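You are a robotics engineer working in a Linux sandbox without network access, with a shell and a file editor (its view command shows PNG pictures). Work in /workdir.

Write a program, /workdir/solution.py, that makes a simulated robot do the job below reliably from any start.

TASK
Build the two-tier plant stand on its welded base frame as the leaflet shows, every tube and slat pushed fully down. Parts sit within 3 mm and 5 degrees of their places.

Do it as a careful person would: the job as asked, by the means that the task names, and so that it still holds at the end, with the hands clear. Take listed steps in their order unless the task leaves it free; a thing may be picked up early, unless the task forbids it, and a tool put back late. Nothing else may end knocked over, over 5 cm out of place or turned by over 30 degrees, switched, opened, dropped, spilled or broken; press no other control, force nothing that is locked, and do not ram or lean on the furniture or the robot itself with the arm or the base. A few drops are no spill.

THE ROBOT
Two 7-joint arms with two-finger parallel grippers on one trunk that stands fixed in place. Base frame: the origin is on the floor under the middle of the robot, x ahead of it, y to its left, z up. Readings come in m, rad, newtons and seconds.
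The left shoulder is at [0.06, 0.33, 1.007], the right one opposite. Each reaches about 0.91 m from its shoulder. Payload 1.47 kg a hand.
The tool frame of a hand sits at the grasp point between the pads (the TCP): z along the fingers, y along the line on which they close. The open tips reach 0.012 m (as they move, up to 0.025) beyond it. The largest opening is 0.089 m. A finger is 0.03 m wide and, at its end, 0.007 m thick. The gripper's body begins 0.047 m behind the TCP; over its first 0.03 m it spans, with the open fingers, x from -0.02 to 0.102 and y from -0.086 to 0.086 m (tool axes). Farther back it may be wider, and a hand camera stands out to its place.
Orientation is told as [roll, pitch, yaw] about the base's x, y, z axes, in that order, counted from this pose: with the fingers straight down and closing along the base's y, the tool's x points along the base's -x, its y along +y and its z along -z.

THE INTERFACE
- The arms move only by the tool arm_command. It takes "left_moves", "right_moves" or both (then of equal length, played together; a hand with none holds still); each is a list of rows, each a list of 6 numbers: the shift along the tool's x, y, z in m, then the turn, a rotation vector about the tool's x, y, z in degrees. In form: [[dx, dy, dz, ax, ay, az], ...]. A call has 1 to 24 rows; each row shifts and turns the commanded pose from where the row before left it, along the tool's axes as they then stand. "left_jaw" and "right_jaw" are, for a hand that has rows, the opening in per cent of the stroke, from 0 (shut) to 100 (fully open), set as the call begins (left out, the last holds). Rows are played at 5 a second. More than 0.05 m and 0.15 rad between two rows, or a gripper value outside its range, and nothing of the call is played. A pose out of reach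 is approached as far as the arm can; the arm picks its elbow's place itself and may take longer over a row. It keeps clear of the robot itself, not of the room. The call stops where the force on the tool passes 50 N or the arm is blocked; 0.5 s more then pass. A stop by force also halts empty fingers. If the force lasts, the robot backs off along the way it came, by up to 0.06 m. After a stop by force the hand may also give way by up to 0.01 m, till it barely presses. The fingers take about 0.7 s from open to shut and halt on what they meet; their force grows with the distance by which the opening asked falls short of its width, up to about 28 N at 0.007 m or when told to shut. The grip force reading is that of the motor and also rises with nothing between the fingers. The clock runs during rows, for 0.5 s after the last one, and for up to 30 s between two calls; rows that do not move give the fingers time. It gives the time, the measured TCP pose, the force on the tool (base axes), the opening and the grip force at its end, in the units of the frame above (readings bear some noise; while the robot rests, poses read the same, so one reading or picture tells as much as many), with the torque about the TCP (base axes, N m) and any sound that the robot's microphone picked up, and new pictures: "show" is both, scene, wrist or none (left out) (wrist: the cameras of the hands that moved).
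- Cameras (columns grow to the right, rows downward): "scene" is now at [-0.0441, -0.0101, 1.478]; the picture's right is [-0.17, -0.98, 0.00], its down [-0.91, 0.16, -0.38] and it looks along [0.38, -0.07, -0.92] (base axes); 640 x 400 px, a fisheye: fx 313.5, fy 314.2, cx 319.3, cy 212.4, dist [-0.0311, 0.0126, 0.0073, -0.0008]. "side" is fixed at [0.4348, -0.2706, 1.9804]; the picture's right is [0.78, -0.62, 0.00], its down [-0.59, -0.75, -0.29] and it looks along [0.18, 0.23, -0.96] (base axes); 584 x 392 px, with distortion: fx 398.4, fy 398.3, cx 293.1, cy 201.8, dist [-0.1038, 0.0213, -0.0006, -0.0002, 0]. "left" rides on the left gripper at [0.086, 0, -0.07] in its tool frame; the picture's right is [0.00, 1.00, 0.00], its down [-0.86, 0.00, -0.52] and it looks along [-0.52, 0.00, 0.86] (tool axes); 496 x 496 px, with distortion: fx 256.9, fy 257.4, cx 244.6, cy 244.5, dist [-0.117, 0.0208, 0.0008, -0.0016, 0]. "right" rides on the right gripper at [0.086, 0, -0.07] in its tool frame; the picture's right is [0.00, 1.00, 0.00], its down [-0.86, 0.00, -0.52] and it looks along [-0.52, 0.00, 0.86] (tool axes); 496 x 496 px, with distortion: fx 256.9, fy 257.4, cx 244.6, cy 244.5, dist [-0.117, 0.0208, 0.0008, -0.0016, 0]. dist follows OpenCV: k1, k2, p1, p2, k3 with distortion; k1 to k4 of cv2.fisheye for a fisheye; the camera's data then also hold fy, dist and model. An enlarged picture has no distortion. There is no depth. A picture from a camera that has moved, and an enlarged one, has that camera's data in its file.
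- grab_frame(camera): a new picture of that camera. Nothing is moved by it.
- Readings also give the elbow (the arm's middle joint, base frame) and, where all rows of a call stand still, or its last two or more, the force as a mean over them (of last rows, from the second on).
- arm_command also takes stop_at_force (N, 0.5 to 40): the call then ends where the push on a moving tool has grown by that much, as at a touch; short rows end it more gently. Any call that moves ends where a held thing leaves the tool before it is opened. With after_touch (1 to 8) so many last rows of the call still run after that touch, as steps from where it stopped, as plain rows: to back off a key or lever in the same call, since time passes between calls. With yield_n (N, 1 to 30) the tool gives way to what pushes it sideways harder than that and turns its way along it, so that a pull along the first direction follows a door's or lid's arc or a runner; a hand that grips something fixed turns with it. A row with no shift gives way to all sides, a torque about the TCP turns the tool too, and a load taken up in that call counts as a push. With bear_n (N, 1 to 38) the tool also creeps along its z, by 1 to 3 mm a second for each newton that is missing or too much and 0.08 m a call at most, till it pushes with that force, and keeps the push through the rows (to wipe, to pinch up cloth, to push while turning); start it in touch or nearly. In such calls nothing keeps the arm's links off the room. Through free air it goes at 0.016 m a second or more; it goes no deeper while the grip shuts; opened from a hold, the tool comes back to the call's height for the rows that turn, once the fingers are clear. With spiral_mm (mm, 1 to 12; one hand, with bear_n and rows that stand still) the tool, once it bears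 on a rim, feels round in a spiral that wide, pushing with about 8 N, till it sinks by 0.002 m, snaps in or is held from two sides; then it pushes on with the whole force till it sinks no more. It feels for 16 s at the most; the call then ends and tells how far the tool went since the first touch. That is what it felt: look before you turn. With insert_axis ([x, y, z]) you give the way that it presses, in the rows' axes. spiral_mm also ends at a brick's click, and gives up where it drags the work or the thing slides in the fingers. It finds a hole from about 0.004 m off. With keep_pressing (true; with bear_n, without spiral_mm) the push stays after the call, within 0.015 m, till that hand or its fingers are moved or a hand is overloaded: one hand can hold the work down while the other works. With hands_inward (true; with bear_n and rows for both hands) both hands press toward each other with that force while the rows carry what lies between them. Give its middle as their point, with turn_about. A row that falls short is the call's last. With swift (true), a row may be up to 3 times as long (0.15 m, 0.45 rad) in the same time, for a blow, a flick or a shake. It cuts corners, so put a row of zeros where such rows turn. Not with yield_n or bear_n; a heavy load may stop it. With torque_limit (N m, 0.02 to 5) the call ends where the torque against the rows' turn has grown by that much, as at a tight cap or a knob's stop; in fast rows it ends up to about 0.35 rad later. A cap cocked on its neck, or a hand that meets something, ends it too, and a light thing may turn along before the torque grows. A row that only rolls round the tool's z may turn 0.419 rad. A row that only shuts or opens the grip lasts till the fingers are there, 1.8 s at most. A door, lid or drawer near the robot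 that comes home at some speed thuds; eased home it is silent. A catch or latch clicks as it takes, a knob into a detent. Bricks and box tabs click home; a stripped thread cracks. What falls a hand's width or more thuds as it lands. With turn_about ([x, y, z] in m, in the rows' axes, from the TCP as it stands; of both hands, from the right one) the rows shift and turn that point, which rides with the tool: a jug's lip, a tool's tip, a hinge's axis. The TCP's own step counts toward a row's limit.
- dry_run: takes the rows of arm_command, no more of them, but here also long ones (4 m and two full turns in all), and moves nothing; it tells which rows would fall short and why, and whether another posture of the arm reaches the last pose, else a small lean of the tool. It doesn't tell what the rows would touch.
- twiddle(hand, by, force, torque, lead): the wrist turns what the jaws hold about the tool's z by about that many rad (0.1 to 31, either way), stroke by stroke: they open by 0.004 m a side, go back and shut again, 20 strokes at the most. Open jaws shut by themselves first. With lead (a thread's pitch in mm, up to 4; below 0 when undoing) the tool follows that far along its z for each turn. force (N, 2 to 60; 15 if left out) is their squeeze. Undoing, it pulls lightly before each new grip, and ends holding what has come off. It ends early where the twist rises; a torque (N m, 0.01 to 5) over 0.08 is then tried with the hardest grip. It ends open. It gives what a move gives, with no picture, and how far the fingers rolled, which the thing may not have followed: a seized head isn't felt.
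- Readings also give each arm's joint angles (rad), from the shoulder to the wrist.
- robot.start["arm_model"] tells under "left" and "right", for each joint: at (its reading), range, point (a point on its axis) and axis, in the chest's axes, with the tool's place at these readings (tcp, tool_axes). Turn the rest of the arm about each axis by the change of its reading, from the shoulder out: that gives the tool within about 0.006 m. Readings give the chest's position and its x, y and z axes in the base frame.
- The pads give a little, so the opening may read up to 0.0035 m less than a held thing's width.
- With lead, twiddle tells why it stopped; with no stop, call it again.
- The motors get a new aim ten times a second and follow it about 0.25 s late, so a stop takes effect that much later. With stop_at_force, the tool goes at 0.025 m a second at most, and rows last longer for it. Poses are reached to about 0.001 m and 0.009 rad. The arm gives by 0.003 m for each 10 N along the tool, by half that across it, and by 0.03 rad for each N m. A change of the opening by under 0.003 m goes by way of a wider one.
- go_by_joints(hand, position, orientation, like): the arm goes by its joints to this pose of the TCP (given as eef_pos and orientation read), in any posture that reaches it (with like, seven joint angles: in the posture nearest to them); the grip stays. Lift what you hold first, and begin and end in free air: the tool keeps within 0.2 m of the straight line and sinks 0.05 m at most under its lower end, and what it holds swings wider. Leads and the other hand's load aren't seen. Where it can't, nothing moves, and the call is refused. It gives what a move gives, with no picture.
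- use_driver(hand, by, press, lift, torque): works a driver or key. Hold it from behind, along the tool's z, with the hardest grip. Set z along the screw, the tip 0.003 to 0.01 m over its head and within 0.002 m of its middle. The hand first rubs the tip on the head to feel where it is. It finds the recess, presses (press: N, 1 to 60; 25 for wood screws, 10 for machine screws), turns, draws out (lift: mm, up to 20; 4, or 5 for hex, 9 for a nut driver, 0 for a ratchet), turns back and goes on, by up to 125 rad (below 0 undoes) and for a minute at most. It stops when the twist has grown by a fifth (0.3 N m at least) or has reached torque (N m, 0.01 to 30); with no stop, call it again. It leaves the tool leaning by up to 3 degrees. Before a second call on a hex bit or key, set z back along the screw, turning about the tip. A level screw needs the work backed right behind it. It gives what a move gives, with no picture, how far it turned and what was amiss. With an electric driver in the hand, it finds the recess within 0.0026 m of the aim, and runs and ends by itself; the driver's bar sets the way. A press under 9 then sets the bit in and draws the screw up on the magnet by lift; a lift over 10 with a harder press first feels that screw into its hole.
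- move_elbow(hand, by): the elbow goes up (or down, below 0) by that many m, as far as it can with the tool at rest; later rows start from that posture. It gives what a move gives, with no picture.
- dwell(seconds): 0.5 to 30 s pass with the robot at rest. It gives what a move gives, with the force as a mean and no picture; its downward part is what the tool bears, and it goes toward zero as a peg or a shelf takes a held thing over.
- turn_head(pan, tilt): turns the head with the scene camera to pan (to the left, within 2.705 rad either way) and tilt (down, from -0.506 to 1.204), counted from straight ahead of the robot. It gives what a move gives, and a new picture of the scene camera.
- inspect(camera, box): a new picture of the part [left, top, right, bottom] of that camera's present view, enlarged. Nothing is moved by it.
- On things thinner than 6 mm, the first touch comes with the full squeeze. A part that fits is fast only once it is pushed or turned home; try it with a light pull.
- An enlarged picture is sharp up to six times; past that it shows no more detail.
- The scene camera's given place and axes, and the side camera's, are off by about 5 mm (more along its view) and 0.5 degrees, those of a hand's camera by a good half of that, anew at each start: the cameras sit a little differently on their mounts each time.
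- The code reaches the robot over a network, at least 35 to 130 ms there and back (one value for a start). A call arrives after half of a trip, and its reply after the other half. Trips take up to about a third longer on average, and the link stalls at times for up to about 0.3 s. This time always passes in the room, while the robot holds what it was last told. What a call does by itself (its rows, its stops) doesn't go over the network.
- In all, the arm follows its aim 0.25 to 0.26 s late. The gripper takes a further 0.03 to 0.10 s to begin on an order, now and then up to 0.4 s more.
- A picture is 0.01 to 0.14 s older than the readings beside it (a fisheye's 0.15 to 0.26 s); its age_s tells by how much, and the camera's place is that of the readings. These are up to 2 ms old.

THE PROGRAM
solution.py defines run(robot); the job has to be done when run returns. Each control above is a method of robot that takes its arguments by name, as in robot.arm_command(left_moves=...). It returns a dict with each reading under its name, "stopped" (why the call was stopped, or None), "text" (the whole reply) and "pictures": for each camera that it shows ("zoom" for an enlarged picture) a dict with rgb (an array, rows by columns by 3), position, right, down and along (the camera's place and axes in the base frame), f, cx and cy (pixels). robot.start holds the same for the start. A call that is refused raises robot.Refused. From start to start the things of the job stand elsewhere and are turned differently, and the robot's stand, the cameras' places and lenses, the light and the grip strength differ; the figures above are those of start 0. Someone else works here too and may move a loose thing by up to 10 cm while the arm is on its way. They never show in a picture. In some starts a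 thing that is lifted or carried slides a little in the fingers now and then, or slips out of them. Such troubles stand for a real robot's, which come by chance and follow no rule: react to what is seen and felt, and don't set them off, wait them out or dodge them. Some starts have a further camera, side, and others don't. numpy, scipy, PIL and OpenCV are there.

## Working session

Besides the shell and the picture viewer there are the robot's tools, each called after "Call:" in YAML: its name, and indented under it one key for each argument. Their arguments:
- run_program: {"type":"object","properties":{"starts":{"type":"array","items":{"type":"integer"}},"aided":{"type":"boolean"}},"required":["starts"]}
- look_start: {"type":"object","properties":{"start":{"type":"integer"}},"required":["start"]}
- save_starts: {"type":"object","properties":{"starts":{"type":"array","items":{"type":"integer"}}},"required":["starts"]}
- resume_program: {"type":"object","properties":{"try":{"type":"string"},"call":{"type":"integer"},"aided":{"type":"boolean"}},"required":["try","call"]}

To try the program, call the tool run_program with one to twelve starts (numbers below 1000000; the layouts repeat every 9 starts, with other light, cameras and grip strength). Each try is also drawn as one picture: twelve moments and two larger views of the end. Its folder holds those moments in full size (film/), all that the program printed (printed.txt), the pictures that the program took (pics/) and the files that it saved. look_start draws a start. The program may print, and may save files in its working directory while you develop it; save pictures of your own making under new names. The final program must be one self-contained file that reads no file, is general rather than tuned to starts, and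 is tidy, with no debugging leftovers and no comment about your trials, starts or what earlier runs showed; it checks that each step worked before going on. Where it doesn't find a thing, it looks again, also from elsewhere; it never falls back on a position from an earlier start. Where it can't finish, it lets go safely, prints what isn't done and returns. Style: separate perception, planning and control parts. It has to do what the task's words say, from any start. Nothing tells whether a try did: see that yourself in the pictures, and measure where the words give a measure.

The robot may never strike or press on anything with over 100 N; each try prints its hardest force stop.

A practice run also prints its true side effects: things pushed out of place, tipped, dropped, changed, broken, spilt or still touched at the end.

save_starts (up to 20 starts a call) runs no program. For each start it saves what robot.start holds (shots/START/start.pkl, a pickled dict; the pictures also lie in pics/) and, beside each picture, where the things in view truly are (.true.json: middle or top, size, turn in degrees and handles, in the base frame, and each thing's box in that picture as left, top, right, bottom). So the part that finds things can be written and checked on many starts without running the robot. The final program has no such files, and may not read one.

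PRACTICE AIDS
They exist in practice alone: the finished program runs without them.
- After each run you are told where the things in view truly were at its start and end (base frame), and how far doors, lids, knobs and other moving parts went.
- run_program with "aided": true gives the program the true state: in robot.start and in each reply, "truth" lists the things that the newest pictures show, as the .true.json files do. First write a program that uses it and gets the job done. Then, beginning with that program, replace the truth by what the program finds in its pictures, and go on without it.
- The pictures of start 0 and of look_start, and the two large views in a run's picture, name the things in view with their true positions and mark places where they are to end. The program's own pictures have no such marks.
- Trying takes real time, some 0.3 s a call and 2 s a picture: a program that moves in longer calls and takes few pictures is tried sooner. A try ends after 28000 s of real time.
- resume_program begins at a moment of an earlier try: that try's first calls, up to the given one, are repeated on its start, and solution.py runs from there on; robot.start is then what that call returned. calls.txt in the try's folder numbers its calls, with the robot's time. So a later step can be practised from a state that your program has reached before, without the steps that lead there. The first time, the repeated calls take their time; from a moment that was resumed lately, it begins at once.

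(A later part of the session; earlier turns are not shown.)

View /tmp/m.png

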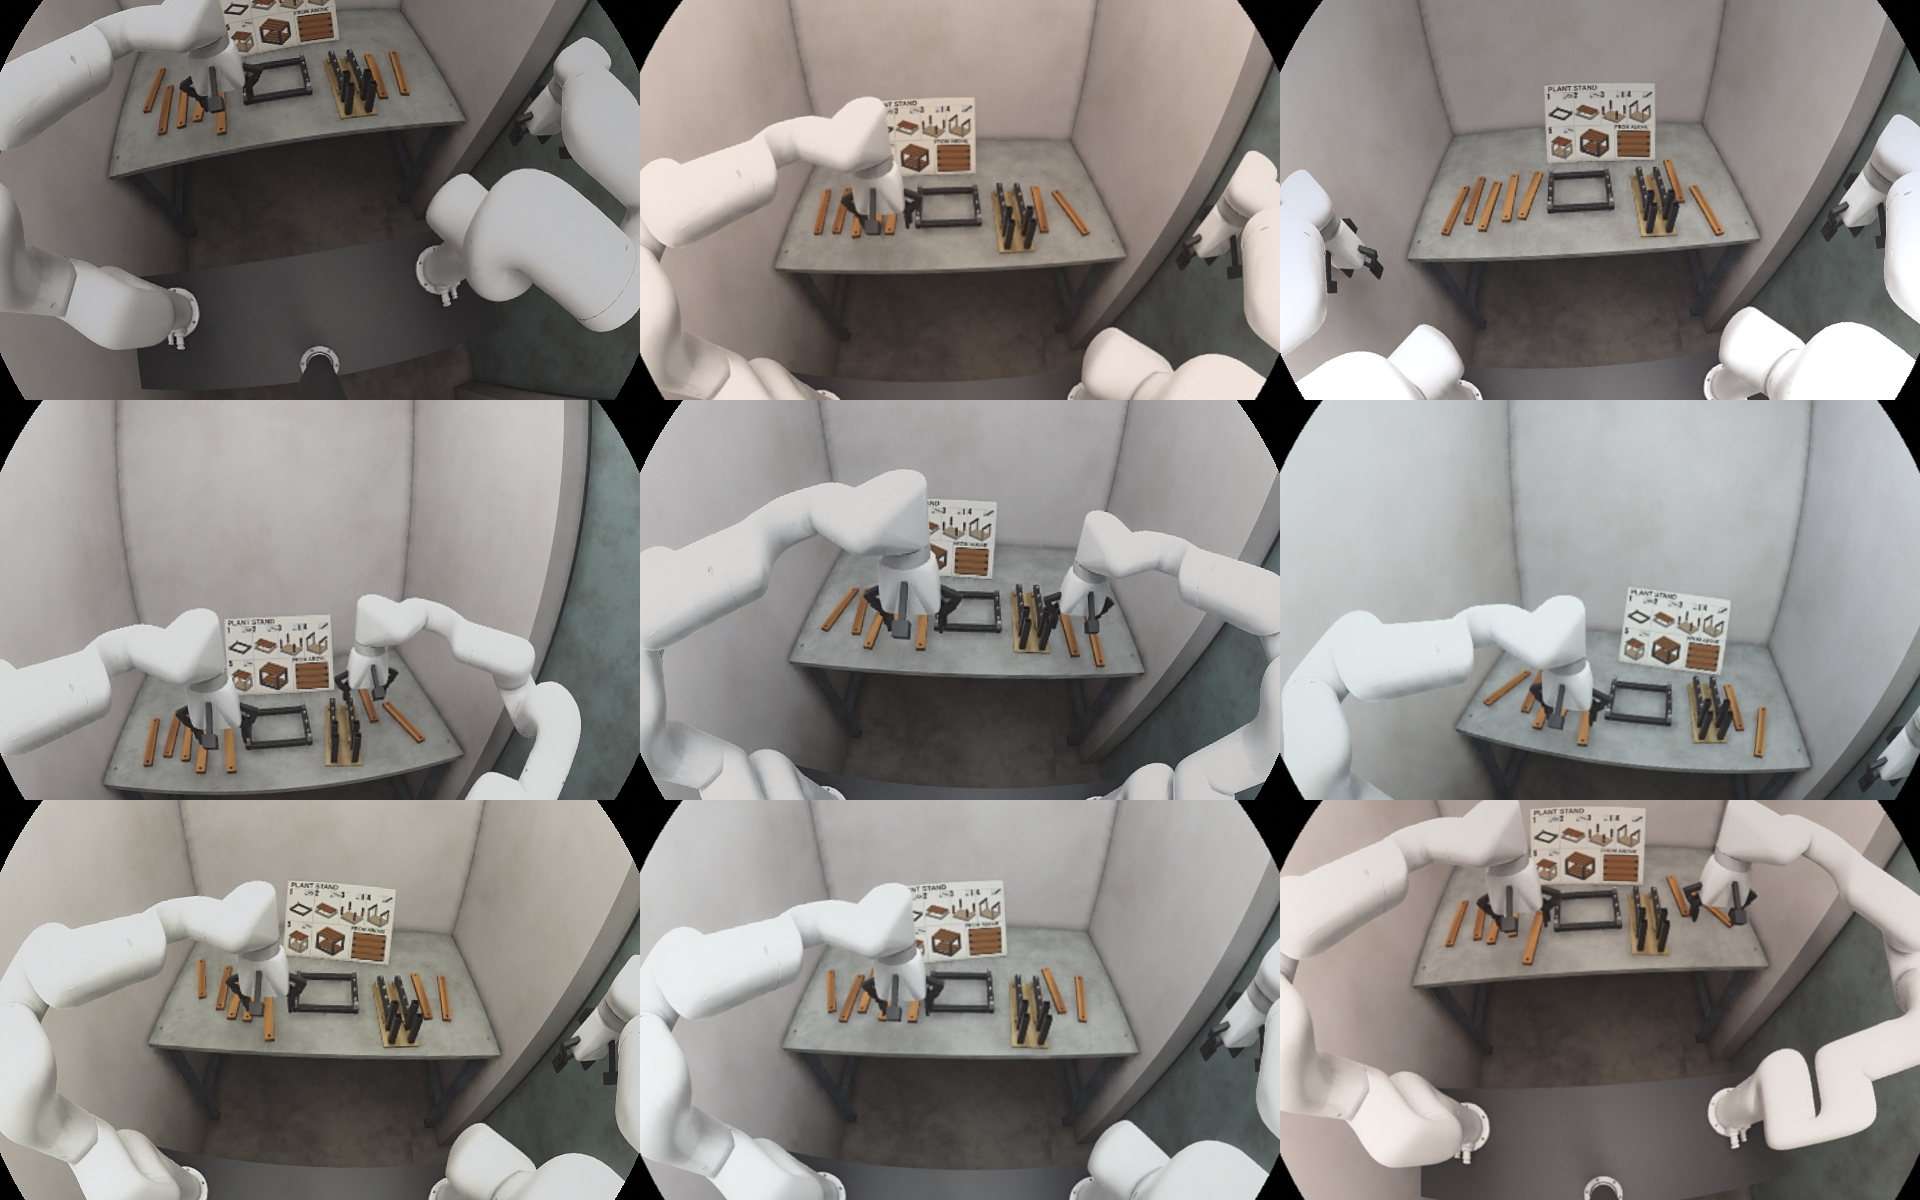

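View /tmp/m2.png

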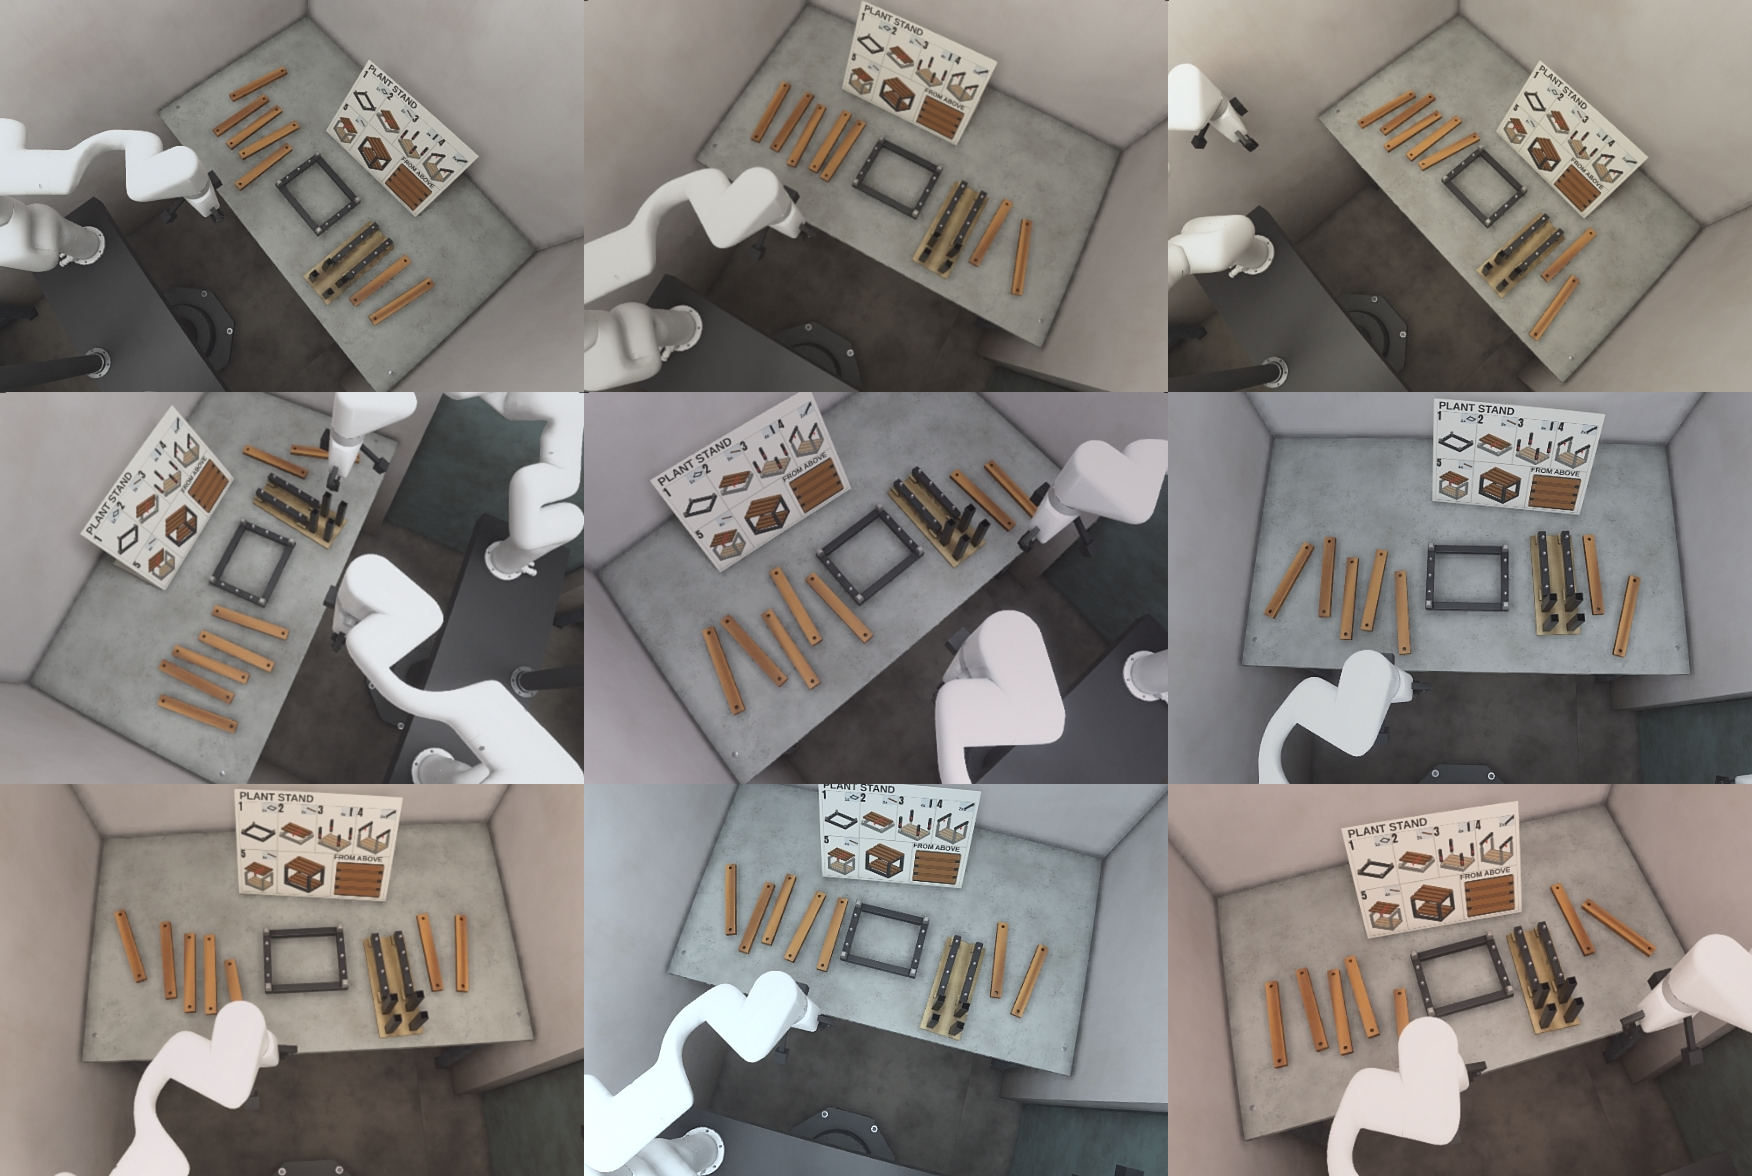

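```bash
mkdir -p /workdir/dev && cd /workdir && cat > dev/base.py <<'EOF'
import numpy as np, cv2, pickle, time
from scipy.spatial.transform import Rotation as Rot
R0 = np.diag([-1.0, 1.0, -1.0])
def rpy2R(o): return Rot.from_euler('xyz', o).as_matrix() @ R0
def R2rpy(R): return Rot.from_matrix(R @ R0.T).as_euler('xyz')
class Arm:
    def __init__(s, robot, hand):
        s.robot, s.hand = robot, hand
        s.update(robot.start)
    def update(s, r):
        s.r = r
        s.p = np.array(r[s.hand+'_eef_pos']); s.R = rpy2R(r[s.hand+'_orientation'])
    def rows(s, p, R, step=0.04, ang=0.13):
        rv = Rot.from_matrix(s.R.T @ R).as_rotvec()
        d = np.array(p) - s.p
        n = max(1, int(np.ceil(max(np.linalg.norm(d)/step, np.linalg.norm(rv)/ang))))
        rows = []
        for i in range(n):
            Ri = s.R @ Rot.from_rotvec(rv*i/n).as_matrix()
            rows.append([float(x) for x in np.r_[Ri.T @ d/n, np.degrees(rv/n)]])
        return rows
    def move(s, p, rpy, jaw=None, step=0.04, **kw):
        rows = s.rows(p, rpy2R(rpy), step)
        while rows:
            a = {s.hand+'_moves': rows[:24]}
            if jaw is not None: a[s.hand+'_jaw'] = jaw
            r = s.robot.arm_command(**a, **kw); rows = rows[24:]
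            s.update(r)
            if r['stopped']: break
        print(s.hand, 'to', np.round(p,4), np.round(rpy,3), '->', s.p, r[s.hand+'_orientation'], r['stopped'], r[s.hand+'_force'], r[s.hand+'_joint angles'], r[s.hand+'_elbow'], r['time'])
        return r
EOF
cat dev/base.py > solution.py; cat >> solution.py <<'EOF'
def run(robot):
    out = {}
    def keep(name, r):
        out[name] = r
    keep('leaf_side', robot.inspect(camera='side', box=[320,50,490,220]))
    L, Rr = Arm(robot,'left'), Arm(robot,'right')
    L.move([0.5,0.3,1.05],[0,0,0])
    L.move([0.75,0.0,1.0],[0,0,0])
    r = L.move([0.8,0.0,1.0],[0,-0.6,0], show='wrist'); keep('leaf', r); print(r['text'])
    for i,b in enumerate([[60,60,250,250],[240,60,430,250],[60,200,250,390],[240,200,430,390]]):
        keep('leaf%d'%i, robot.inspect(camera='left', box=b))
    keep('frame', L.move([0.8,0.0,0.92],[0,0,0], show='wrist'))
    keep('frame2', L.move([0.76,0.0,0.92],[0,0.5,0], show='wrist'))
    keep('frame3', L.move([0.72,0.1,0.83],[0,0.0,0], show='wrist'))
    L.move([0.72,0.1,0.9],[0,0.0,0])
    keep('slat', L.move([0.72,0.3,0.9],[0,0.5,0], show='wrist'))
    Rr.move([0.45,-0.3,1.05],[0,0,0])
    keep('holder', Rr.move([0.55,-0.24,0.96],[0,0,0], show='wrist'))
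    keep('holder2', Rr.move([0.65,-0.24,0.96],[0,0.5,0], show='wrist'))
    keep('holder3', Rr.move([0.72,-0.36,0.92],[0,0.0,1.2], show='wrist'))
    pickle.dump(out, open('explore.pkl','wb'))
EOF
```

```text
(no output)
```

Call:
run_program:
  starts: [2]
  aided: true

```text
start 2: the program ran to its end; ended at 21 s after 17 calls; force stops 0; side effects: none; picture: runs/002_start2/film.png
truly, at the start (base frame, m): upright tube middle [0.565, -0.207, 0.808], turned -91.0 degrees; upright tube middle [0.564, -0.271, 0.808], turned -91.0 degrees; upright tube middle [0.617, -0.208, 0.808], turned -91.0 degrees; upright tube middle [0.616, -0.272, 0.808], turned -91.0 degrees; top rail middle [0.733, -0.211, 0.776], turned -91.0 degrees; top rail middle [0.732, -0.275, 0.776], turned -91.0 degrees; wooden slat middle [0.758, 0.172, 0.747], turned -12.0 degrees; wooden slat middle [0.753, 0.245, 0.747], turned -1.0 degrees; wooden slat middle [0.717, 0.315, 0.747], turned -6.0 degrees; wooden slat middle [0.75, 0.379, 0.747], turned -3.0 degrees; wooden slat middle [0.707, 0.446, 0.747], turned -8.0 degrees; wooden slat middle [0.795, -0.345, 0.747], turned -1.0 degrees; wooden slat middle [0.644, -0.426, 0.747], turned 9.0 degrees; workshop door middle [0.0, -0.727, 1.023], turned to 0.0 degrees (shut 0.0, open 95.0)
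truly, at the end (base frame, m): upright tube middle [0.565, -0.207, 0.808], turned -91.0 degrees; upright tube middle [0.564, -0.271, 0.808], turned -91.0 degrees; upright tube middle [0.617, -0.208, 0.808], turned -91.0 degrees; upright tube middle [0.616, -0.272, 0.808], turned -91.0 degrees; top rail middle [0.733, -0.211, 0.776], turned -91.0 degrees; top rail middle [0.732, -0.275, 0.776], turned -91.0 degrees; wooden slat middle [0.758, 0.172, 0.747], turned -12.0 degrees; wooden slat middle [0.753, 0.245, 0.747], turned -1.0 degrees; wooden slat middle [0.717, 0.315, 0.747], turned -6.0 degrees; wooden slat middle [0.75, 0.379, 0.747], turned -3.0 degrees; wooden slat middle [0.707, 0.446, 0.747], turned -8.0 degrees; wooden slat middle [0.795, -0.345, 0.747], turned -1.0 degrees; wooden slat middle [0.644, -0.426, 0.747], turned 9.0 degrees; welded base frame middle [0.755, 0.0, 0.764], turned -90.0 degrees; wooden parts holder middle [0.686, -0.242, 0.751], turned -91.0 degrees; plant stand leaflet middle [1.019, -0.092, 0.873], turned -91.0 degrees
truly, parts that move: workshop door turns from 0 (shut) to 95 (open) degrees: 0 at the start, 0 to 0 on the way, 0 at the end
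h: 0.0887
left_finger_force: 0.1
left_joint angles: [-2.253, -1.279, 1.216, 0.909, 1.546, 2.0, 3.056]
left_elbow: [0.2733, 0.1472, 1.1095]
left hand out of reach, approached as far as the arm can: row 1 (row 1: joint 7 at its end (1 is at the shoulder); short by 0.03 m and 0.105 rad)
right_eef_pos: [0.2568, -0.5481, 1.0937]
right_orientation: [0.0, 0.0, 0.0]
right_force: [0.1, 0.8, 0.5]
right_moment: [-0.02, -0.03, -0.02]
right_grip_width: 0.0886
right_finger_force: 0.0
right_joint angles: [-0.817, -0.62, -0.012, 2.229, -0.007, 1.532, 2.314]
right_elbow: [-0.0283, -0.2384, 1.2766]
left joints allow a turn about the tool's z of: [6.109, 0.0]
chest position: [-0.0001, -0.0, 1.0071]
chest axes: [[1.0, 0.0, 0.0], [0.0, 1.0, 0.0], [0.0, 0.0, 1.0]]
head pan, tilt: [-0.075, 0.84]
left to [0.8  0.   0.92] [0 0 0] -> [0.6666 0.0992 1.0146] [0.002, -0.023, -0.007] None [0.1, 0.5, -0.1] [-2.257, -1.279, 1.22, 0.901, 1.548, 1.998, 3.061] [0.2747, 0.1479, 1.1107] 7.3
left to [0.76 0.   0.92] [0.  0.5 0. ] -> [0.6666 0.0993 1.0147] [0.002, -0.024, -0.007] None [-0.4, -0.3, 0.4] [-2.257, -1.279, 1.22, 0.901, 1.548, 1.998, 3.061] [0.2747, 0.1479, 1.1107] 8.1
left to [0.72 0.1  0.83] [0. 0. 0.] -> [0.7108 0.1012 0.8614] [-0.004, -0.004, -0.005] None [0.4, 0.2, -0.5] [-2.299, -1.438, 1.477, 0.908, 1.527, 1.724, 3.061] [0.2932, 0.1506, 1.0504] 9.8
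left to [0.72 0.1  0.9 ] [0. 0. 0.] -> [0.7105 0.0997 0.865 ] [-0.003, -0.003, -0.014] None [-0.3, -0.5, -0.5] [-2.3, -1.431, 1.473, 0.899, 1.524, 1.73, 3.058] [0.2911, 0.1502, 1.0538] 10.6
left to [0.72 0.3  0.9 ] [0.  0.5 0. ] -> [0.71   0.1402 0.8717] [-0.003, 0.093, -0.012] None [0.6, -1.3, 0.8] [-2.459, -1.431, 1.415, 0.747, 1.585, 1.869, 3.054] [0.3156, 0.1886, 1.059] 11.8
right to [ 0.45 -0.3   1.05] [0 0 0] -> [ 0.4498 -0.3008  1.0511] [0.0, 0.0, 0.0] None [0.5, 0.6, 1.3] [-0.663, -0.38, 0.618, 2.1, 0.222, 1.363, 3.014] [0.0228, -0.263, 1.294] 14.8
right to [ 0.55 -0.24  0.96] [0 0 0] -> [ 0.5511 -0.2399  0.9601] [0.0, 0.002, 0.002] None [-0.8, 0.9, 0.4] [-1.728, -0.424, 1.744, 1.915, 0.452, 1.189, 2.991] [0.13, -0.2125, 1.2714] 16.4
right to [ 0.65 -0.24  0.96] [0.  0.5 0. ] -> [ 0.632 -0.24   0.957] [-0.004, 0.412, 0.002] None [0.3, 0.4, 0.1] [-2.724, -1.031, 2.251, 0.654, 0.695, 2.061, 3.053] [0.3206, -0.2592, 1.1271] 18.6
right to [ 0.72 -0.36  0.92] [0.  0.  1.2] -> [ 0.7197 -0.3609  0.9192] [0.003, -0.005, 1.194] None [0.4, -0.2, -0.5] [-2.751, -0.869, 2.346, 1.107, 0.595, 1.382, 1.628] [0.3046, -0.2709, 1.1694] 21.4
```

```bash
cd /workdir; ls -R runs/002_start2; cat runs/002_start2/printed.txt | head -30; cat runs/002_start2/calls.txt
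```

```text
runs/002_start2:
calls.txt
explore.pkl
film
film.png
pics
printed.txt
solution.py

runs/002_start2/film:
00_0s.png
01_0s.png
02_6s.png
03_6s.png
04_6s.png
05_12s.png
06_12s.png
07_19s.png
08_19s.png
09_19s.png
10_21s.png
11_21s.png

runs/002_start2/pics:
000_left.json
000_left.png
000_right.json
000_right.png
000_scene.json
000_scene.png
000_side.json
000_side.png
001_zoom.json
001_zoom.png
004_left.json
004_left.png
006_zoom.json
006_zoom.png
007_zoom.json
007_zoom.png
008_zoom.json
008_zoom.png
009_zoom.json
009_zoom.png
010_left.json
010_left.png
011_left.json
011_left.png
012_left.json
012_left.png
014_left.json
014_left.png
017_right.json
017_right.png
018_right.json
018_right.png
020_right.json
020_right.png
left to [0.5  0.3  1.05] [0 0 0] -> [0.4997 0.3003 1.0503] [0.0, 0.002, 0.001] None [-0.2, 0.5, -0.3] [-0.915, -0.216, 0.89, 1.941, 0.173, 1.346, 3.067] [0.0727, 0.28, 1.3003] 2.4
left to [0.75 0.   1.  ] [0 0 0] -> [0.6619 0.1034 1.0162] [-0.002, 0.0, -0.002] None [-0.3, -0.7, 1.1] [-2.267, -1.271, 1.222, 0.892, 1.545, 2.026, 3.063] [0.2719, 0.1512, 1.1074] 4.9
left to [0.8 0.  1. ] [ 0.  -0.6  0. ] -> [0.6655 0.1    1.0154] [0.002, -0.024, -0.007] None [-0.1, 0.7, -0.8] [-2.253, -1.279, 1.216, 0.909, 1.546, 2.0, 3.056] [0.2733, 0.1472, 1.1095] 5.8
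time: 5.8
left_eef_pos: [0.6655, 0.1, 1.0154]
left_orientation: [0.002, -0.024, -0.007]
left_force: [-0.1, 0.7, -0.8]
left_moment: [0.01, 0.1, 0.01]
left_grip_width: 0.0887
left_finger_force: 0.1
left_joint angles: [-2.253, -1.279, 1.216, 0.909, 1.546, 2.0, 3.056]
left_elbow: [0.2733, 0.1472, 1.1095]
left hand out of reach, approached as far as the arm can: row 1 (row 1: joint 7 at its end (1 is at the shoulder); short by 0.03 m and 0.105 rad)
right_eef_pos: [0.2568, -0.5481, 1.0937]
right_orientation: [0.0, 0.0, 0.0]
right_force: [0.1, 0.8, 0.5]
right_moment: [-0.02, -0.03, -0.02]
right_grip_width: 0.0886
right_finger_force: 0.0
right_joint angles: [-0.817, -0.62, -0.012, 2.229, -0.007, 1.532, 2.314]
right_elbow: [-0.0283, -0.2384, 1.2766]
left joints allow a turn about the tool's z of: [6.109, 0.0]
chest position: [-0.0001, -0.0, 1.0071]
chest axes: [[1.0, 0.0, 0.0], [0.0, 1.0, 0.0], [0.0, 0.0, 1.0]]
head pan, tilt: [-0.075, 0.84]
left to [0.8  0.   0.92] [0 0 0] -> [0.6666 0.0992 1.0146] [0.002, -0.023, -0.007] None [0.1, 0.5, -0.1] [-2.257, -1.279, 1.22, 0.901, 1.548, 1.998, 3.061] [0.2747, 0.1479, 1.1107] 7.3
left to [0.76 0.   0.92] [0.  0.5 0. ] -> [0.6666 0.0993 1.0147] [0.002, -0.024, -0.007] None [-0.4, -0.3, 0.4] [-2.257, -1.279, 1.22, 0.901, 1.548, 1.998, 3.061] [0.2747, 0.1479, 1.1107] 8.1
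left to [0.72 0.1  0.83] [0. 0. 0.] -> [0.7108 0.1012 0.8614] [-0.004, -0.004, -0.005] None [0.4, 0.2, -0.5] [-2.299, -1.438, 1.477, 0.908, 1.527, 1.724, 3.061] [0.2932, 0.1506, 1.0504] 9.8
left to [0.72 0.1  0.9 ] [0. 0. 0.] -> [0.7105 0.0997 0.865 ] [-0.003, -0.003, -0.014] None [-0.3, -0.5, -0.5] [-2.3, -1.431, 1.473, 0.899, 1.524, 1.73, 3.058] [0.2911, 0.1502, 1.0538] 10.6
left to [0.72 0.3  0.9 ] [0.  0.5 0. ] -> [0.71   0.1402 0.8717] [-0.003, 0.093, -0.012] None [0.6, -1.3, 0.8] [-2.459, -1.431, 1.415, 0.747, 1.585, 1.869, 3.054] [0.3156, 0.1886, 1.059] 11.8
1 0.1 s inspect
2 2.4 s arm_command
3 4.9 s arm_command
4 5.8 s arm_command
5 6.0 s inspect
6 6.1 s inspect
7 6.3 s inspect
8 6.4 s inspect
9 7.3 s arm_command
10 8.1 s arm_command
11 9.8 s arm_command
12 10.6 s arm_command
13 11.8 s arm_command
14 14.8 s arm_command
15 16.4 s arm_command
16 18.6 s arm_command
17 21.4 s arm_command
```

View /workdir/runs/002_start2/film.png

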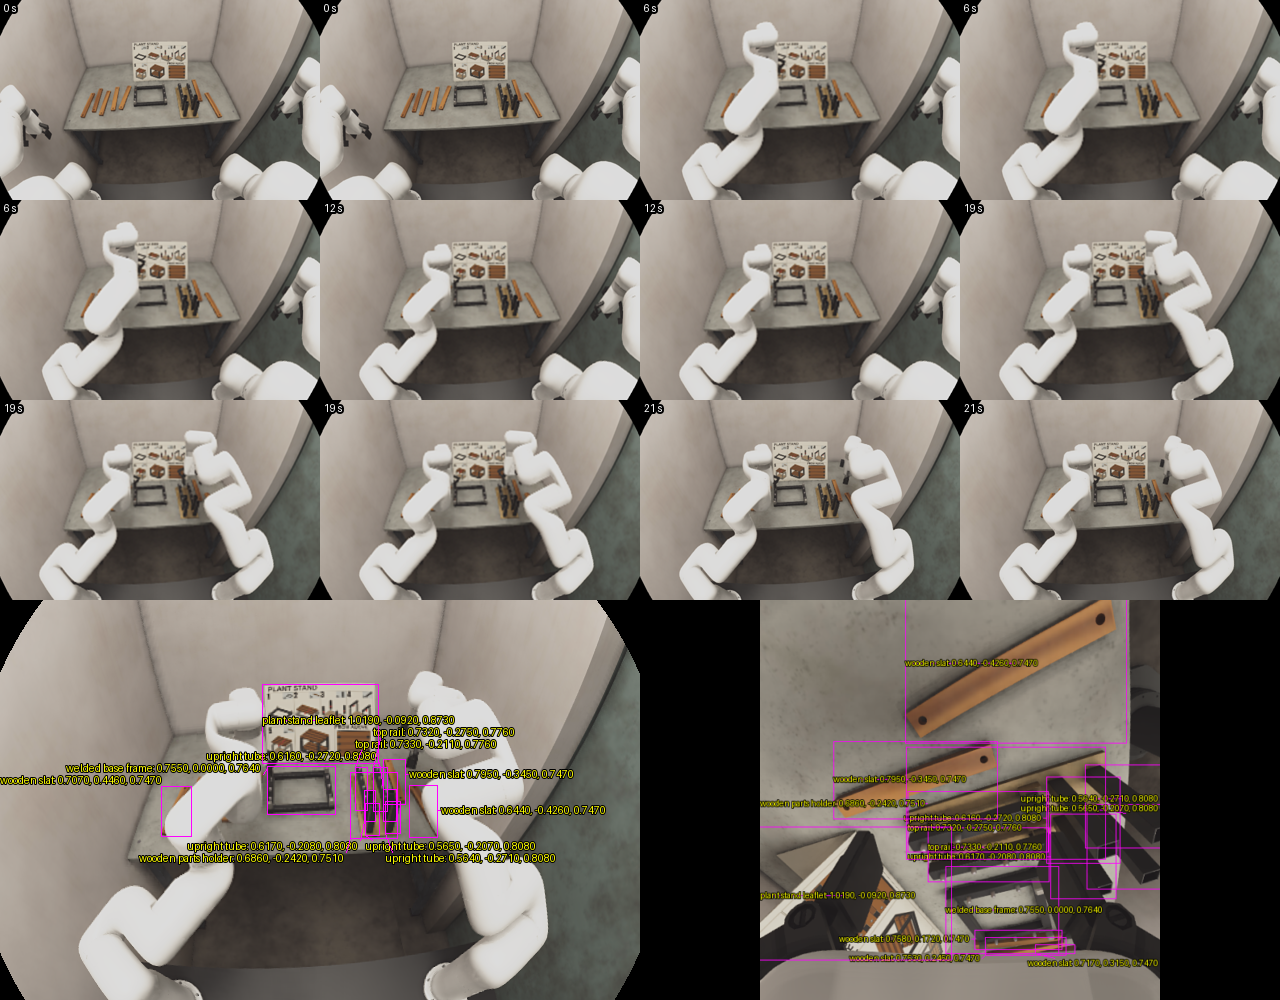

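View /workdir/runs/002_start2/pics/001_zoom.png

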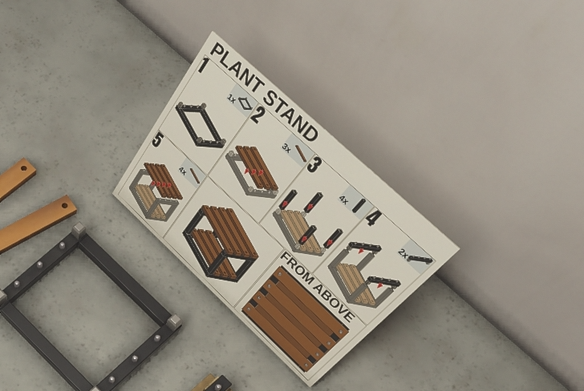

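```bash
cd /workdir; python3 -c "
import pickle, numpy as np, cv2
d=pickle.load(open('runs/002_start2/explore.pkl','rb'))
print(d['leaf_side']['text']); print({k:(v.shape if k=='rgb' else v) for k,v in d['leaf_side']['pictures']['zoom'].items()}); print(d['leaf_side'].keys())
print({k:(v.shape if k=='rgb' else v) for k,v in d['leaf0']['pictures']['zoom'].items()})
ims=[list(d[k]['pictures'].values())[0]['rgb'] for k in ['leaf','frame3','slat','holder','holder2','holder3']]
g=np.vstack([np.hstack(ims[i*3:i*3+3]) for i in range(2)])
cv2.imwrite('/tmp/m.png',g[...,::-1])
"
```

```text
2.21 times; it has an f, cx and cy of its own
{'position': array([ 0.3843, -0.2862,  1.9669]), 'right': array([ 0.7334, -0.6798,  0.    ]), 'down': array([-0.6439, -0.6946, -0.3207]), 'along': array([ 0.218 ,  0.2352, -0.9472]), 'f': 879.0, 'cx': 35.0, 'cy': 349.9, 'age_s': 0.093, 'rgb': (391, 584, 3)}
dict_keys(['stopped', 'text', '2.21 times; it has an f, cx and cy of its own', 'truth', 'pictures'])
{'position': array([0.5788, 0.101 , 1.0836]), 'right': array([0.0058, 1.    , 0.0037]), 'down': array([ 0.8433, -0.0069,  0.5374]), 'along': array([ 0.5374, -0.    , -0.8434]), 'f': 594.0, 'cx': 481.9, 'cy': 482.7, 'age_s': 0.086, 'rgb': (496, 496, 3)}
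```

View /tmp/m.png

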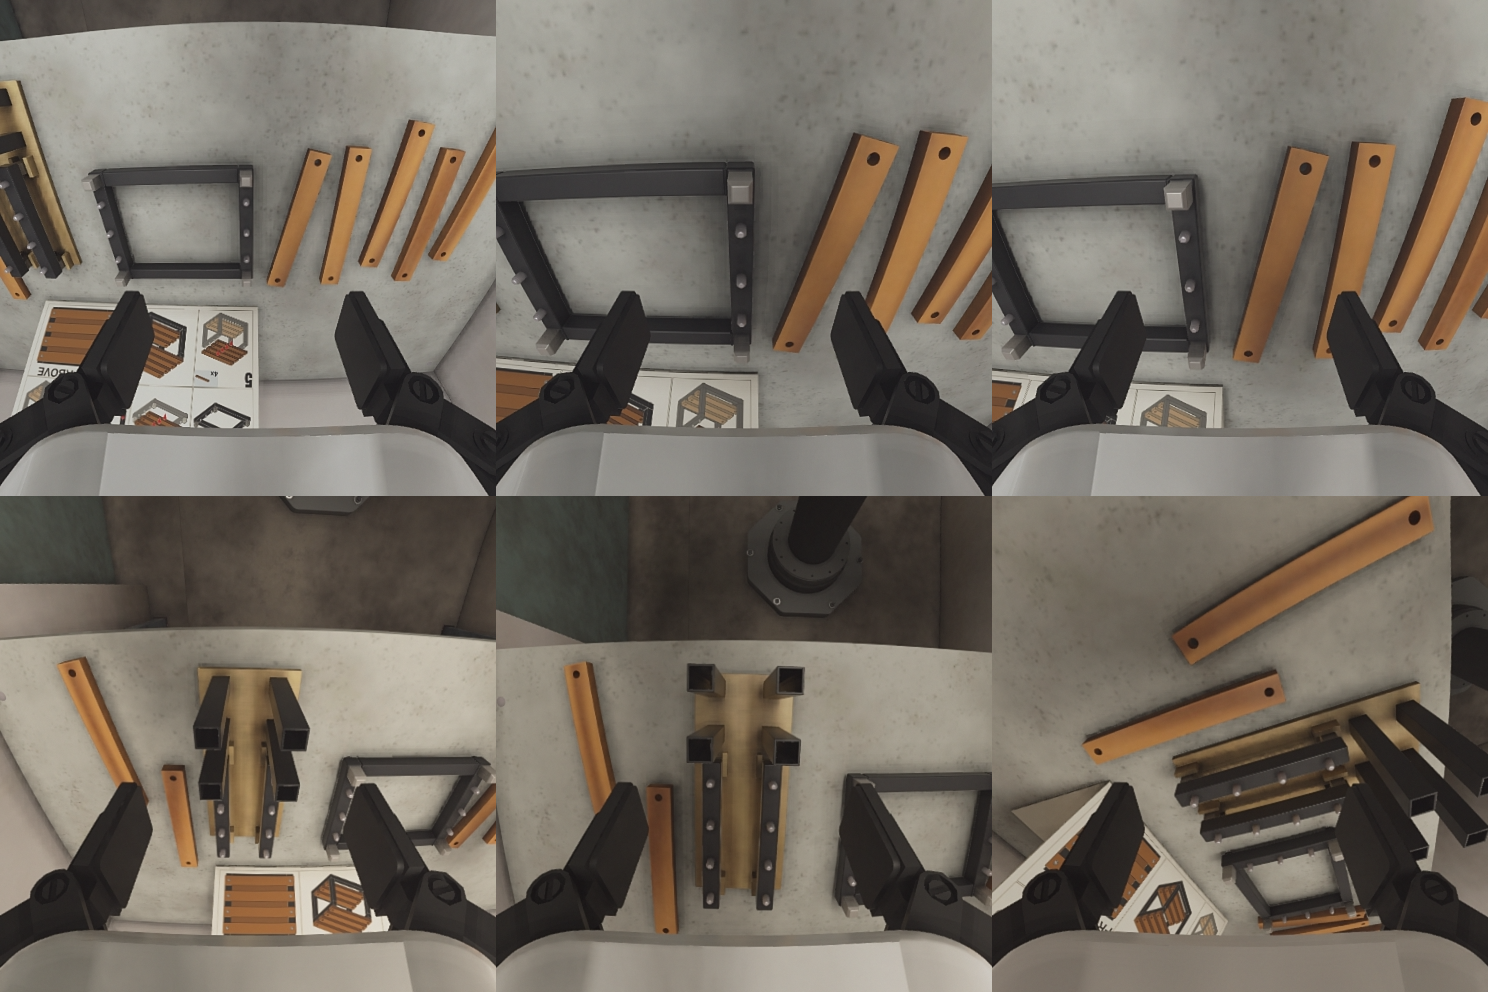

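```bash
cd /workdir
cat > dev/kin.py <<'EOF'
import numpy as np
from scipy.spatial.transform import Rotation as Rot
def rot(a, t):
    a=np.asarray(a,float); K=np.array([[0,-a[2],a[1]],[a[2],0,-a[0]],[-a[1],a[0],0]])
    return np.eye(3)+np.sin(t)*K+(1-np.cos(t))*K@K
def tool(head, lean, roll=0.0):
    """heading, lean (deg); roll about the horizontal heading direction"""
    h,l,r=np.radians([head,lean,roll])
    z=np.array([np.sin(l),0,-np.cos(l)]); x=np.array([np.cos(l),0,np.sin(l)])
    R=np.c_[x,np.cross(z,x),z]
    return rot([0,0,1],h)@rot([1,0,0],r)@R
class Kin:
    def __init__(s, start, hand):
        m=start['arm_model'][hand]
        C=np.array(start['chest axes']).T; c=np.array(start['chest position'])
        s.q0=np.array(m['at']); s.lim=np.array(m['range'])
        s.pts=np.array(m['point'])@C.T+c; s.ax=np.array(m['axis'])@C.T; s.ax/=np.linalg.norm(s.ax,axis=1)[:,None]
        s.tcp=C@np.array(m['tcp'])+c; s.R=C@np.array(m['tool_axes']).T
    def fk(s,q):
        R=np.eye(3); t=np.zeros(3); P=[];A=[]
        for i in range(7):
            P.append(R@s.pts[i]+t); A.append(R@s.ax[i])
            Ri=rot(s.ax[i],q[i]-s.q0[i]); t=t+R@(s.pts[i]-Ri@s.pts[i]); R=R@Ri
        return R@s.tcp+t, R@s.R, np.array(P), np.array(A)
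    def ik(s,p,R,q,rest=None,it=150):
        q=np.array(q,float); rest=q.copy() if rest is None else np.array(rest)
        for k in range(it):
            pp,RR,P,A=s.fk(q)
            e=np.r_[p-pp,0.2*Rot.from_matrix(R@RR.T).as_rotvec()]
            J=np.r_[np.cross(A,pp-P).T,0.2*A.T]
            Ji=J.T@np.linalg.inv(J@J.T+1e-4*np.eye(6))
            dq=Ji@e+(np.eye(7)-Ji@J)@(rest-q)*(0.1 if k<it-30 else 0)
            q=np.clip(q+dq*min(1,0.3/max(np.abs(dq).max(),1e-9)),s.lim[:,0]+.03,s.lim[:,1]-.03)
        return q,np.linalg.norm(e)
def span(hand,p,R):
    S=np.array([0.06,0.33 if hand=='left' else -0.33,1.007])
    d=np.array(p)-0.247*R[:,2]-S; a=d@R[:,2]; b=np.linalg.norm(d-a*R[:,2])
    return np.hypot(a,b-0.076)
EOF
python3 -c "
import sys; sys.path.insert(0,'dev')
from kin import *
import pickle
np.set_printoptions(precision=3,suppress=True,linewidth=150)
st=pickle.load(open('shots/0/start.pkl','rb'))
for h,sg in (('left',1),('right',-1)):
  K=Kin(st,h)
  # max span vs q4
  if h=='left':
    for q4 in np.arange(0,1.3,0.1):
      q=K.q0.copy(); q[3]=q4; p,R,P,A=K.fk(q); print(round(q4,2),round(np.linalg.norm(P[4]-P[0]),4),end='; ')
    print()
  rest=[0,0.6,0,1.3,0,1.8,0]
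  for p,o in [((0.75,0.3*sg,0.76),(0,40)),((0.715,0,0.78),(-90*sg,40)),((0.755,0,0.78),(-90*sg,40)),((0.835,0.1*sg,0.87),(0,45)),((0.755,-0.1*sg,0.9),(0,45)),((0.62,-0.2*sg,0.85),(0,45))]:
    R=tool(*o); q,e=K.ik(np.array(p),R,rest); print(h,p,o,round(span(h,p,R),3),q,round(e,4),K.fk(q)[2][3])
for x,z in ((0.715,0.78),(0.755,0.78),(0.795,0.78),(0.695,0.92),(0.735,0.92),(0.775,0.92),(0.815,0.92)):
  for y0 in (0,0.05):
    print(x,z,y0,[ [round(span('left',(x,y0,z),tool(-90,l,r)),3) for r in (0,10,20,30)] for l in (30,45)])
print(tool(-90,30,20))
" | sed 's/np.float64//g'
```

```text
0.0 0.636; 0.1 0.6416; 0.2 0.6456; 0.3 0.648; 0.4 0.6488; 0.5 0.648; 0.6 0.6456; 0.7 0.6416; 0.8 0.636; 0.9 0.6288; 1.0 0.62; 1.1 0.6097; 1.2 0.5979; 
left (0.75, 0.3, 0.76) (0, 40) 0.486 [ 0.107  0.814 -0.057  1.856  0.055 -0.225  0.025] 0.0 [0.308 0.306 1.17 ]
left (0.715, 0, 0.78) (-90, 40) 0.604 [-0.099  1.185  0.715  1.153  0.047  0.772 -1.432] 0.0 [0.349 0.324 1.08 ]
left (0.755, 0, 0.78) (-90, 40) 0.642 [ 0.085  1.354  0.562  0.686  0.163  1.003 -1.47 ] 0.0 [0.352 0.277 1.026]
left (0.835, 0.1, 0.87) (0, 45) 0.586 [ 0.564  0.961 -0.379  1.29  -0.055  0.196  0.508] 0.0 [0.297 0.203 1.135]
left (0.755, -0.1, 0.9) (0, 45) 0.612 [ 0.828  1.    -0.371  1.065 -0.367  0.515  0.988] 0.0 [0.259 0.142 1.124]
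left (0.62, -0.2, 0.85) (0, 45) 0.587 [ 1.104  0.947 -0.381  1.258 -0.608  0.561  1.406] 0.0 [0.197 0.101 1.139]
right (0.75, -0.3, 0.76) (0, 40) 0.486 [ 0.109  0.815 -0.058  1.855  0.055 -0.224  0.026] 0.0 [ 0.308 -0.306  1.17 ]
right (0.715, 0, 0.78) (90, 40) 0.604 [-0.096  1.186  0.715  1.151  0.047  0.773 -1.432] 0.0 [ 0.348 -0.324  1.08 ]
right (0.755, 0, 0.78) (90, 40) 0.642 [ 0.088  1.356  0.561  0.681  0.164  1.005 -1.469] 0.0 [ 0.352 -0.276  1.026]
right (0.835, -0.1, 0.87) (0, 45) 0.586 [ 0.565  0.962 -0.378  1.288 -0.056  0.198  0.51 ] 0.0 [ 0.297 -0.203  1.135]
right (0.755, 0.1, 0.9) (0, 45) 0.612 [ 0.828  1.002 -0.369  1.06  -0.368  0.517  0.988] 0.0 [ 0.259 -0.142  1.124]
right (0.62, 0.2, 0.85) (0, 45) 0.587 [ 1.104  0.949 -0.38   1.254 -0.608  0.563  1.405] 0.0 [ 0.197 -0.101  1.138]
0.715 0.78 0 [[(0.612), (0.58), (0.552), (0.531)], [(0.601), (0.575), (0.553), (0.535)]]
0.715 0.78 0.05 [[(0.598), (0.565), (0.536), (0.513)], [(0.591), (0.564), (0.54), (0.521)]]
0.755 0.78 0 [[(0.65), (0.618), (0.59), (0.567)], [(0.64), (0.614), (0.591), (0.572)]]
0.755 0.78 0.05 [[(0.637), (0.604), (0.575), (0.551)], [(0.63), (0.603), (0.579), (0.559)]]
0.795 0.78 0 [[(0.689), (0.656), (0.627), (0.604)], [(0.679), (0.652), (0.629), (0.61)]]
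0.795 0.78 0.05 [[(0.676), (0.643), (0.613), (0.589)], [(0.669), (0.642), (0.618), (0.597)]]
0.695 0.92 0 [[(0.604), (0.569), (0.537), (0.509)], [(0.584), (0.556), (0.53), (0.507)]]
0.695 0.92 0.05 [[(0.59), (0.555), (0.521), (0.491)], [(0.574), (0.545), (0.517), (0.493)]]
0.735 0.92 0 [[(0.641), (0.607), (0.574), (0.546)], [(0.622), (0.594), (0.568), (0.545)]]
0.735 0.92 0.05 [[(0.629), (0.593), (0.559), (0.529)], [(0.613), (0.584), (0.556), (0.532)]]
0.775 0.92 0 [[(0.679), (0.644), (0.612), (0.583)], [(0.661), (0.633), (0.606), (0.583)]]
0.775 0.92 0.05 [[(0.667), (0.631), (0.597), (0.567)], [(0.652), (0.623), (0.595), (0.571)]]
0.815 0.92 0 [[(0.717), (0.682), (0.649), (0.62)], [(0.7), (0.671), (0.645), (0.621)]]
0.815 0.92 0.05 [[(0.705), (0.67), (0.636), (0.606)], [(0.691), (0.662), (0.635), (0.61)]]
[[-0.171 -0.94   0.296]
 [-0.866 -0.    -0.5  ]
 [ 0.47  -0.342 -0.814]]
```

```bash
cd /workdir && cat >> dev/base.py <<'EOF'
def goj(arm, p, R, like):
    r = arm.robot.go_by_joints(hand=arm.hand, position=[float(v) for v in p], orientation=[float(v) for v in R2rpy(R)], like=[float(v) for v in like])
    arm.update(r); print(arm.hand,'goj',np.round(p,3),'->',arm.p,r['stopped'],r[arm.hand+'_joint angles'],r['time'])
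    return r
def mv(arm, p, o, **kw):
    return arm.move(p, R2rpy(tool(*o)), **kw)
EOF
cat dev/base.py dev/kin.py > solution.py; cat >> solution.py <<'EOF'
def zoom(robot, arm, out, name, pt, half):
    pic = arm.r['pictures'][arm.hand]
    d = np.array(pt)-pic['position']; v = np.array([d@pic['right'], d@pic['down'], d@pic['along']])
    uv = cv2.projectPoints(v[None], np.zeros(3), np.zeros(3), np.array([[pic['f'],0,pic['cx']],[0,pic['fy'],pic['cy']],[0,0,1]]), pic['dist'])[0].ravel()
    uv = np.clip(uv, half, 495-half)
    out[name] = robot.inspect(camera=arm.hand, box=[int(uv[0]-half),int(uv[1]-half),int(uv[0]+half),int(uv[1]+half)])
def run(robot):
    out = {}
    L, Rr = Arm(robot,'left'), Arm(robot,'right')
    rest=[0,0.3,0,1.9,0,0.8,0]
    for A,sg in ((L,1),(Rr,-1)):
        K=Kin(robot.start,A.hand); p=np.array([0.6,0.3*sg,1.0]); R=tool(0,30)
        q,e=K.ik(p,R,rest); print(q,e)
        r=goj(A,p,R,q)
    print(r['text'])
    out['a']=mv(L,[0.75,0.3,0.95],(0,31),show='wrist')
    out['b']=mv(L,[0.75,0.0,0.92],(0,45),show='wrist')
    zoom(robot,L,out,'b1',[0.675,0.1,0.775],45)
    zoom(robot,L,out,'b2',[0.755,0.1,0.765],45)
    zoom(robot,L,out,'b3',[0.755,-0.1,0.765],45)
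    out['c']=mv(L,[0.82,0.0,0.95],(0,100),show='wrist')
    zoom(robot,L,out,'c1',[1.02,0.0,0.93],90)
    zoom(robot,L,out,'c2',[1.02,-0.17,0.93],90)
    zoom(robot,L,out,'c3',[0.98,-0.1,0.8],110)
    mv(L,[0.7,0.1,0.95],(0,45))
    out['d']=mv(L,[0.72,0.18,0.80],(-60,70),show='wrist')
    zoom(robot,L,out,'d1',[0.675,0.1,0.775],45)
    zoom(robot,L,out,'d2',[0.755,0.1,0.765],45)
    mv(L,[0.7,0.1,0.95],(0,45))
    out['e']=mv(Rr,[0.65,-0.24,0.95],(0,31),show='wrist')
    zoom(robot,Rr,out,'e1',[0.59,-0.24,0.868],100)
    zoom(robot,Rr,out,'e2',[0.733,-0.24,0.8],100)
    mv(Rr,[0.72,-0.38,0.95],(60,60))
    out['f']=mv(Rr,[0.72,-0.36,0.80],(70,80),show='wrist')
    zoom(robot,Rr,out,'f1',[0.66,-0.275,0.77],70)
    zoom(robot,Rr,out,'f2',[0.81,-0.275,0.77],70)
    mv(Rr,[0.72,-0.38,0.95],(60,60))
    # is the frame loose
    mv(L,[0.73,0.0,0.85],(0,30),jaw=0)
    mv(L,[0.73,0.0,0.772],(0,30),stop_at_force=5)
    r=mv(L,[0.68,0.0,0.772],(0,30),stop_at_force=15,show='wrist'); print(r['text']); out['g']=r
    mv(L,[0.72,0.0,0.772],(0,30))
    out['h']=mv(L,[0.72,0.0,0.9],(0,30),show='wrist',jaw=100)
    pickle.dump(out, open('explore.pkl','wb'))
EOF
```

```text
(no output)
```

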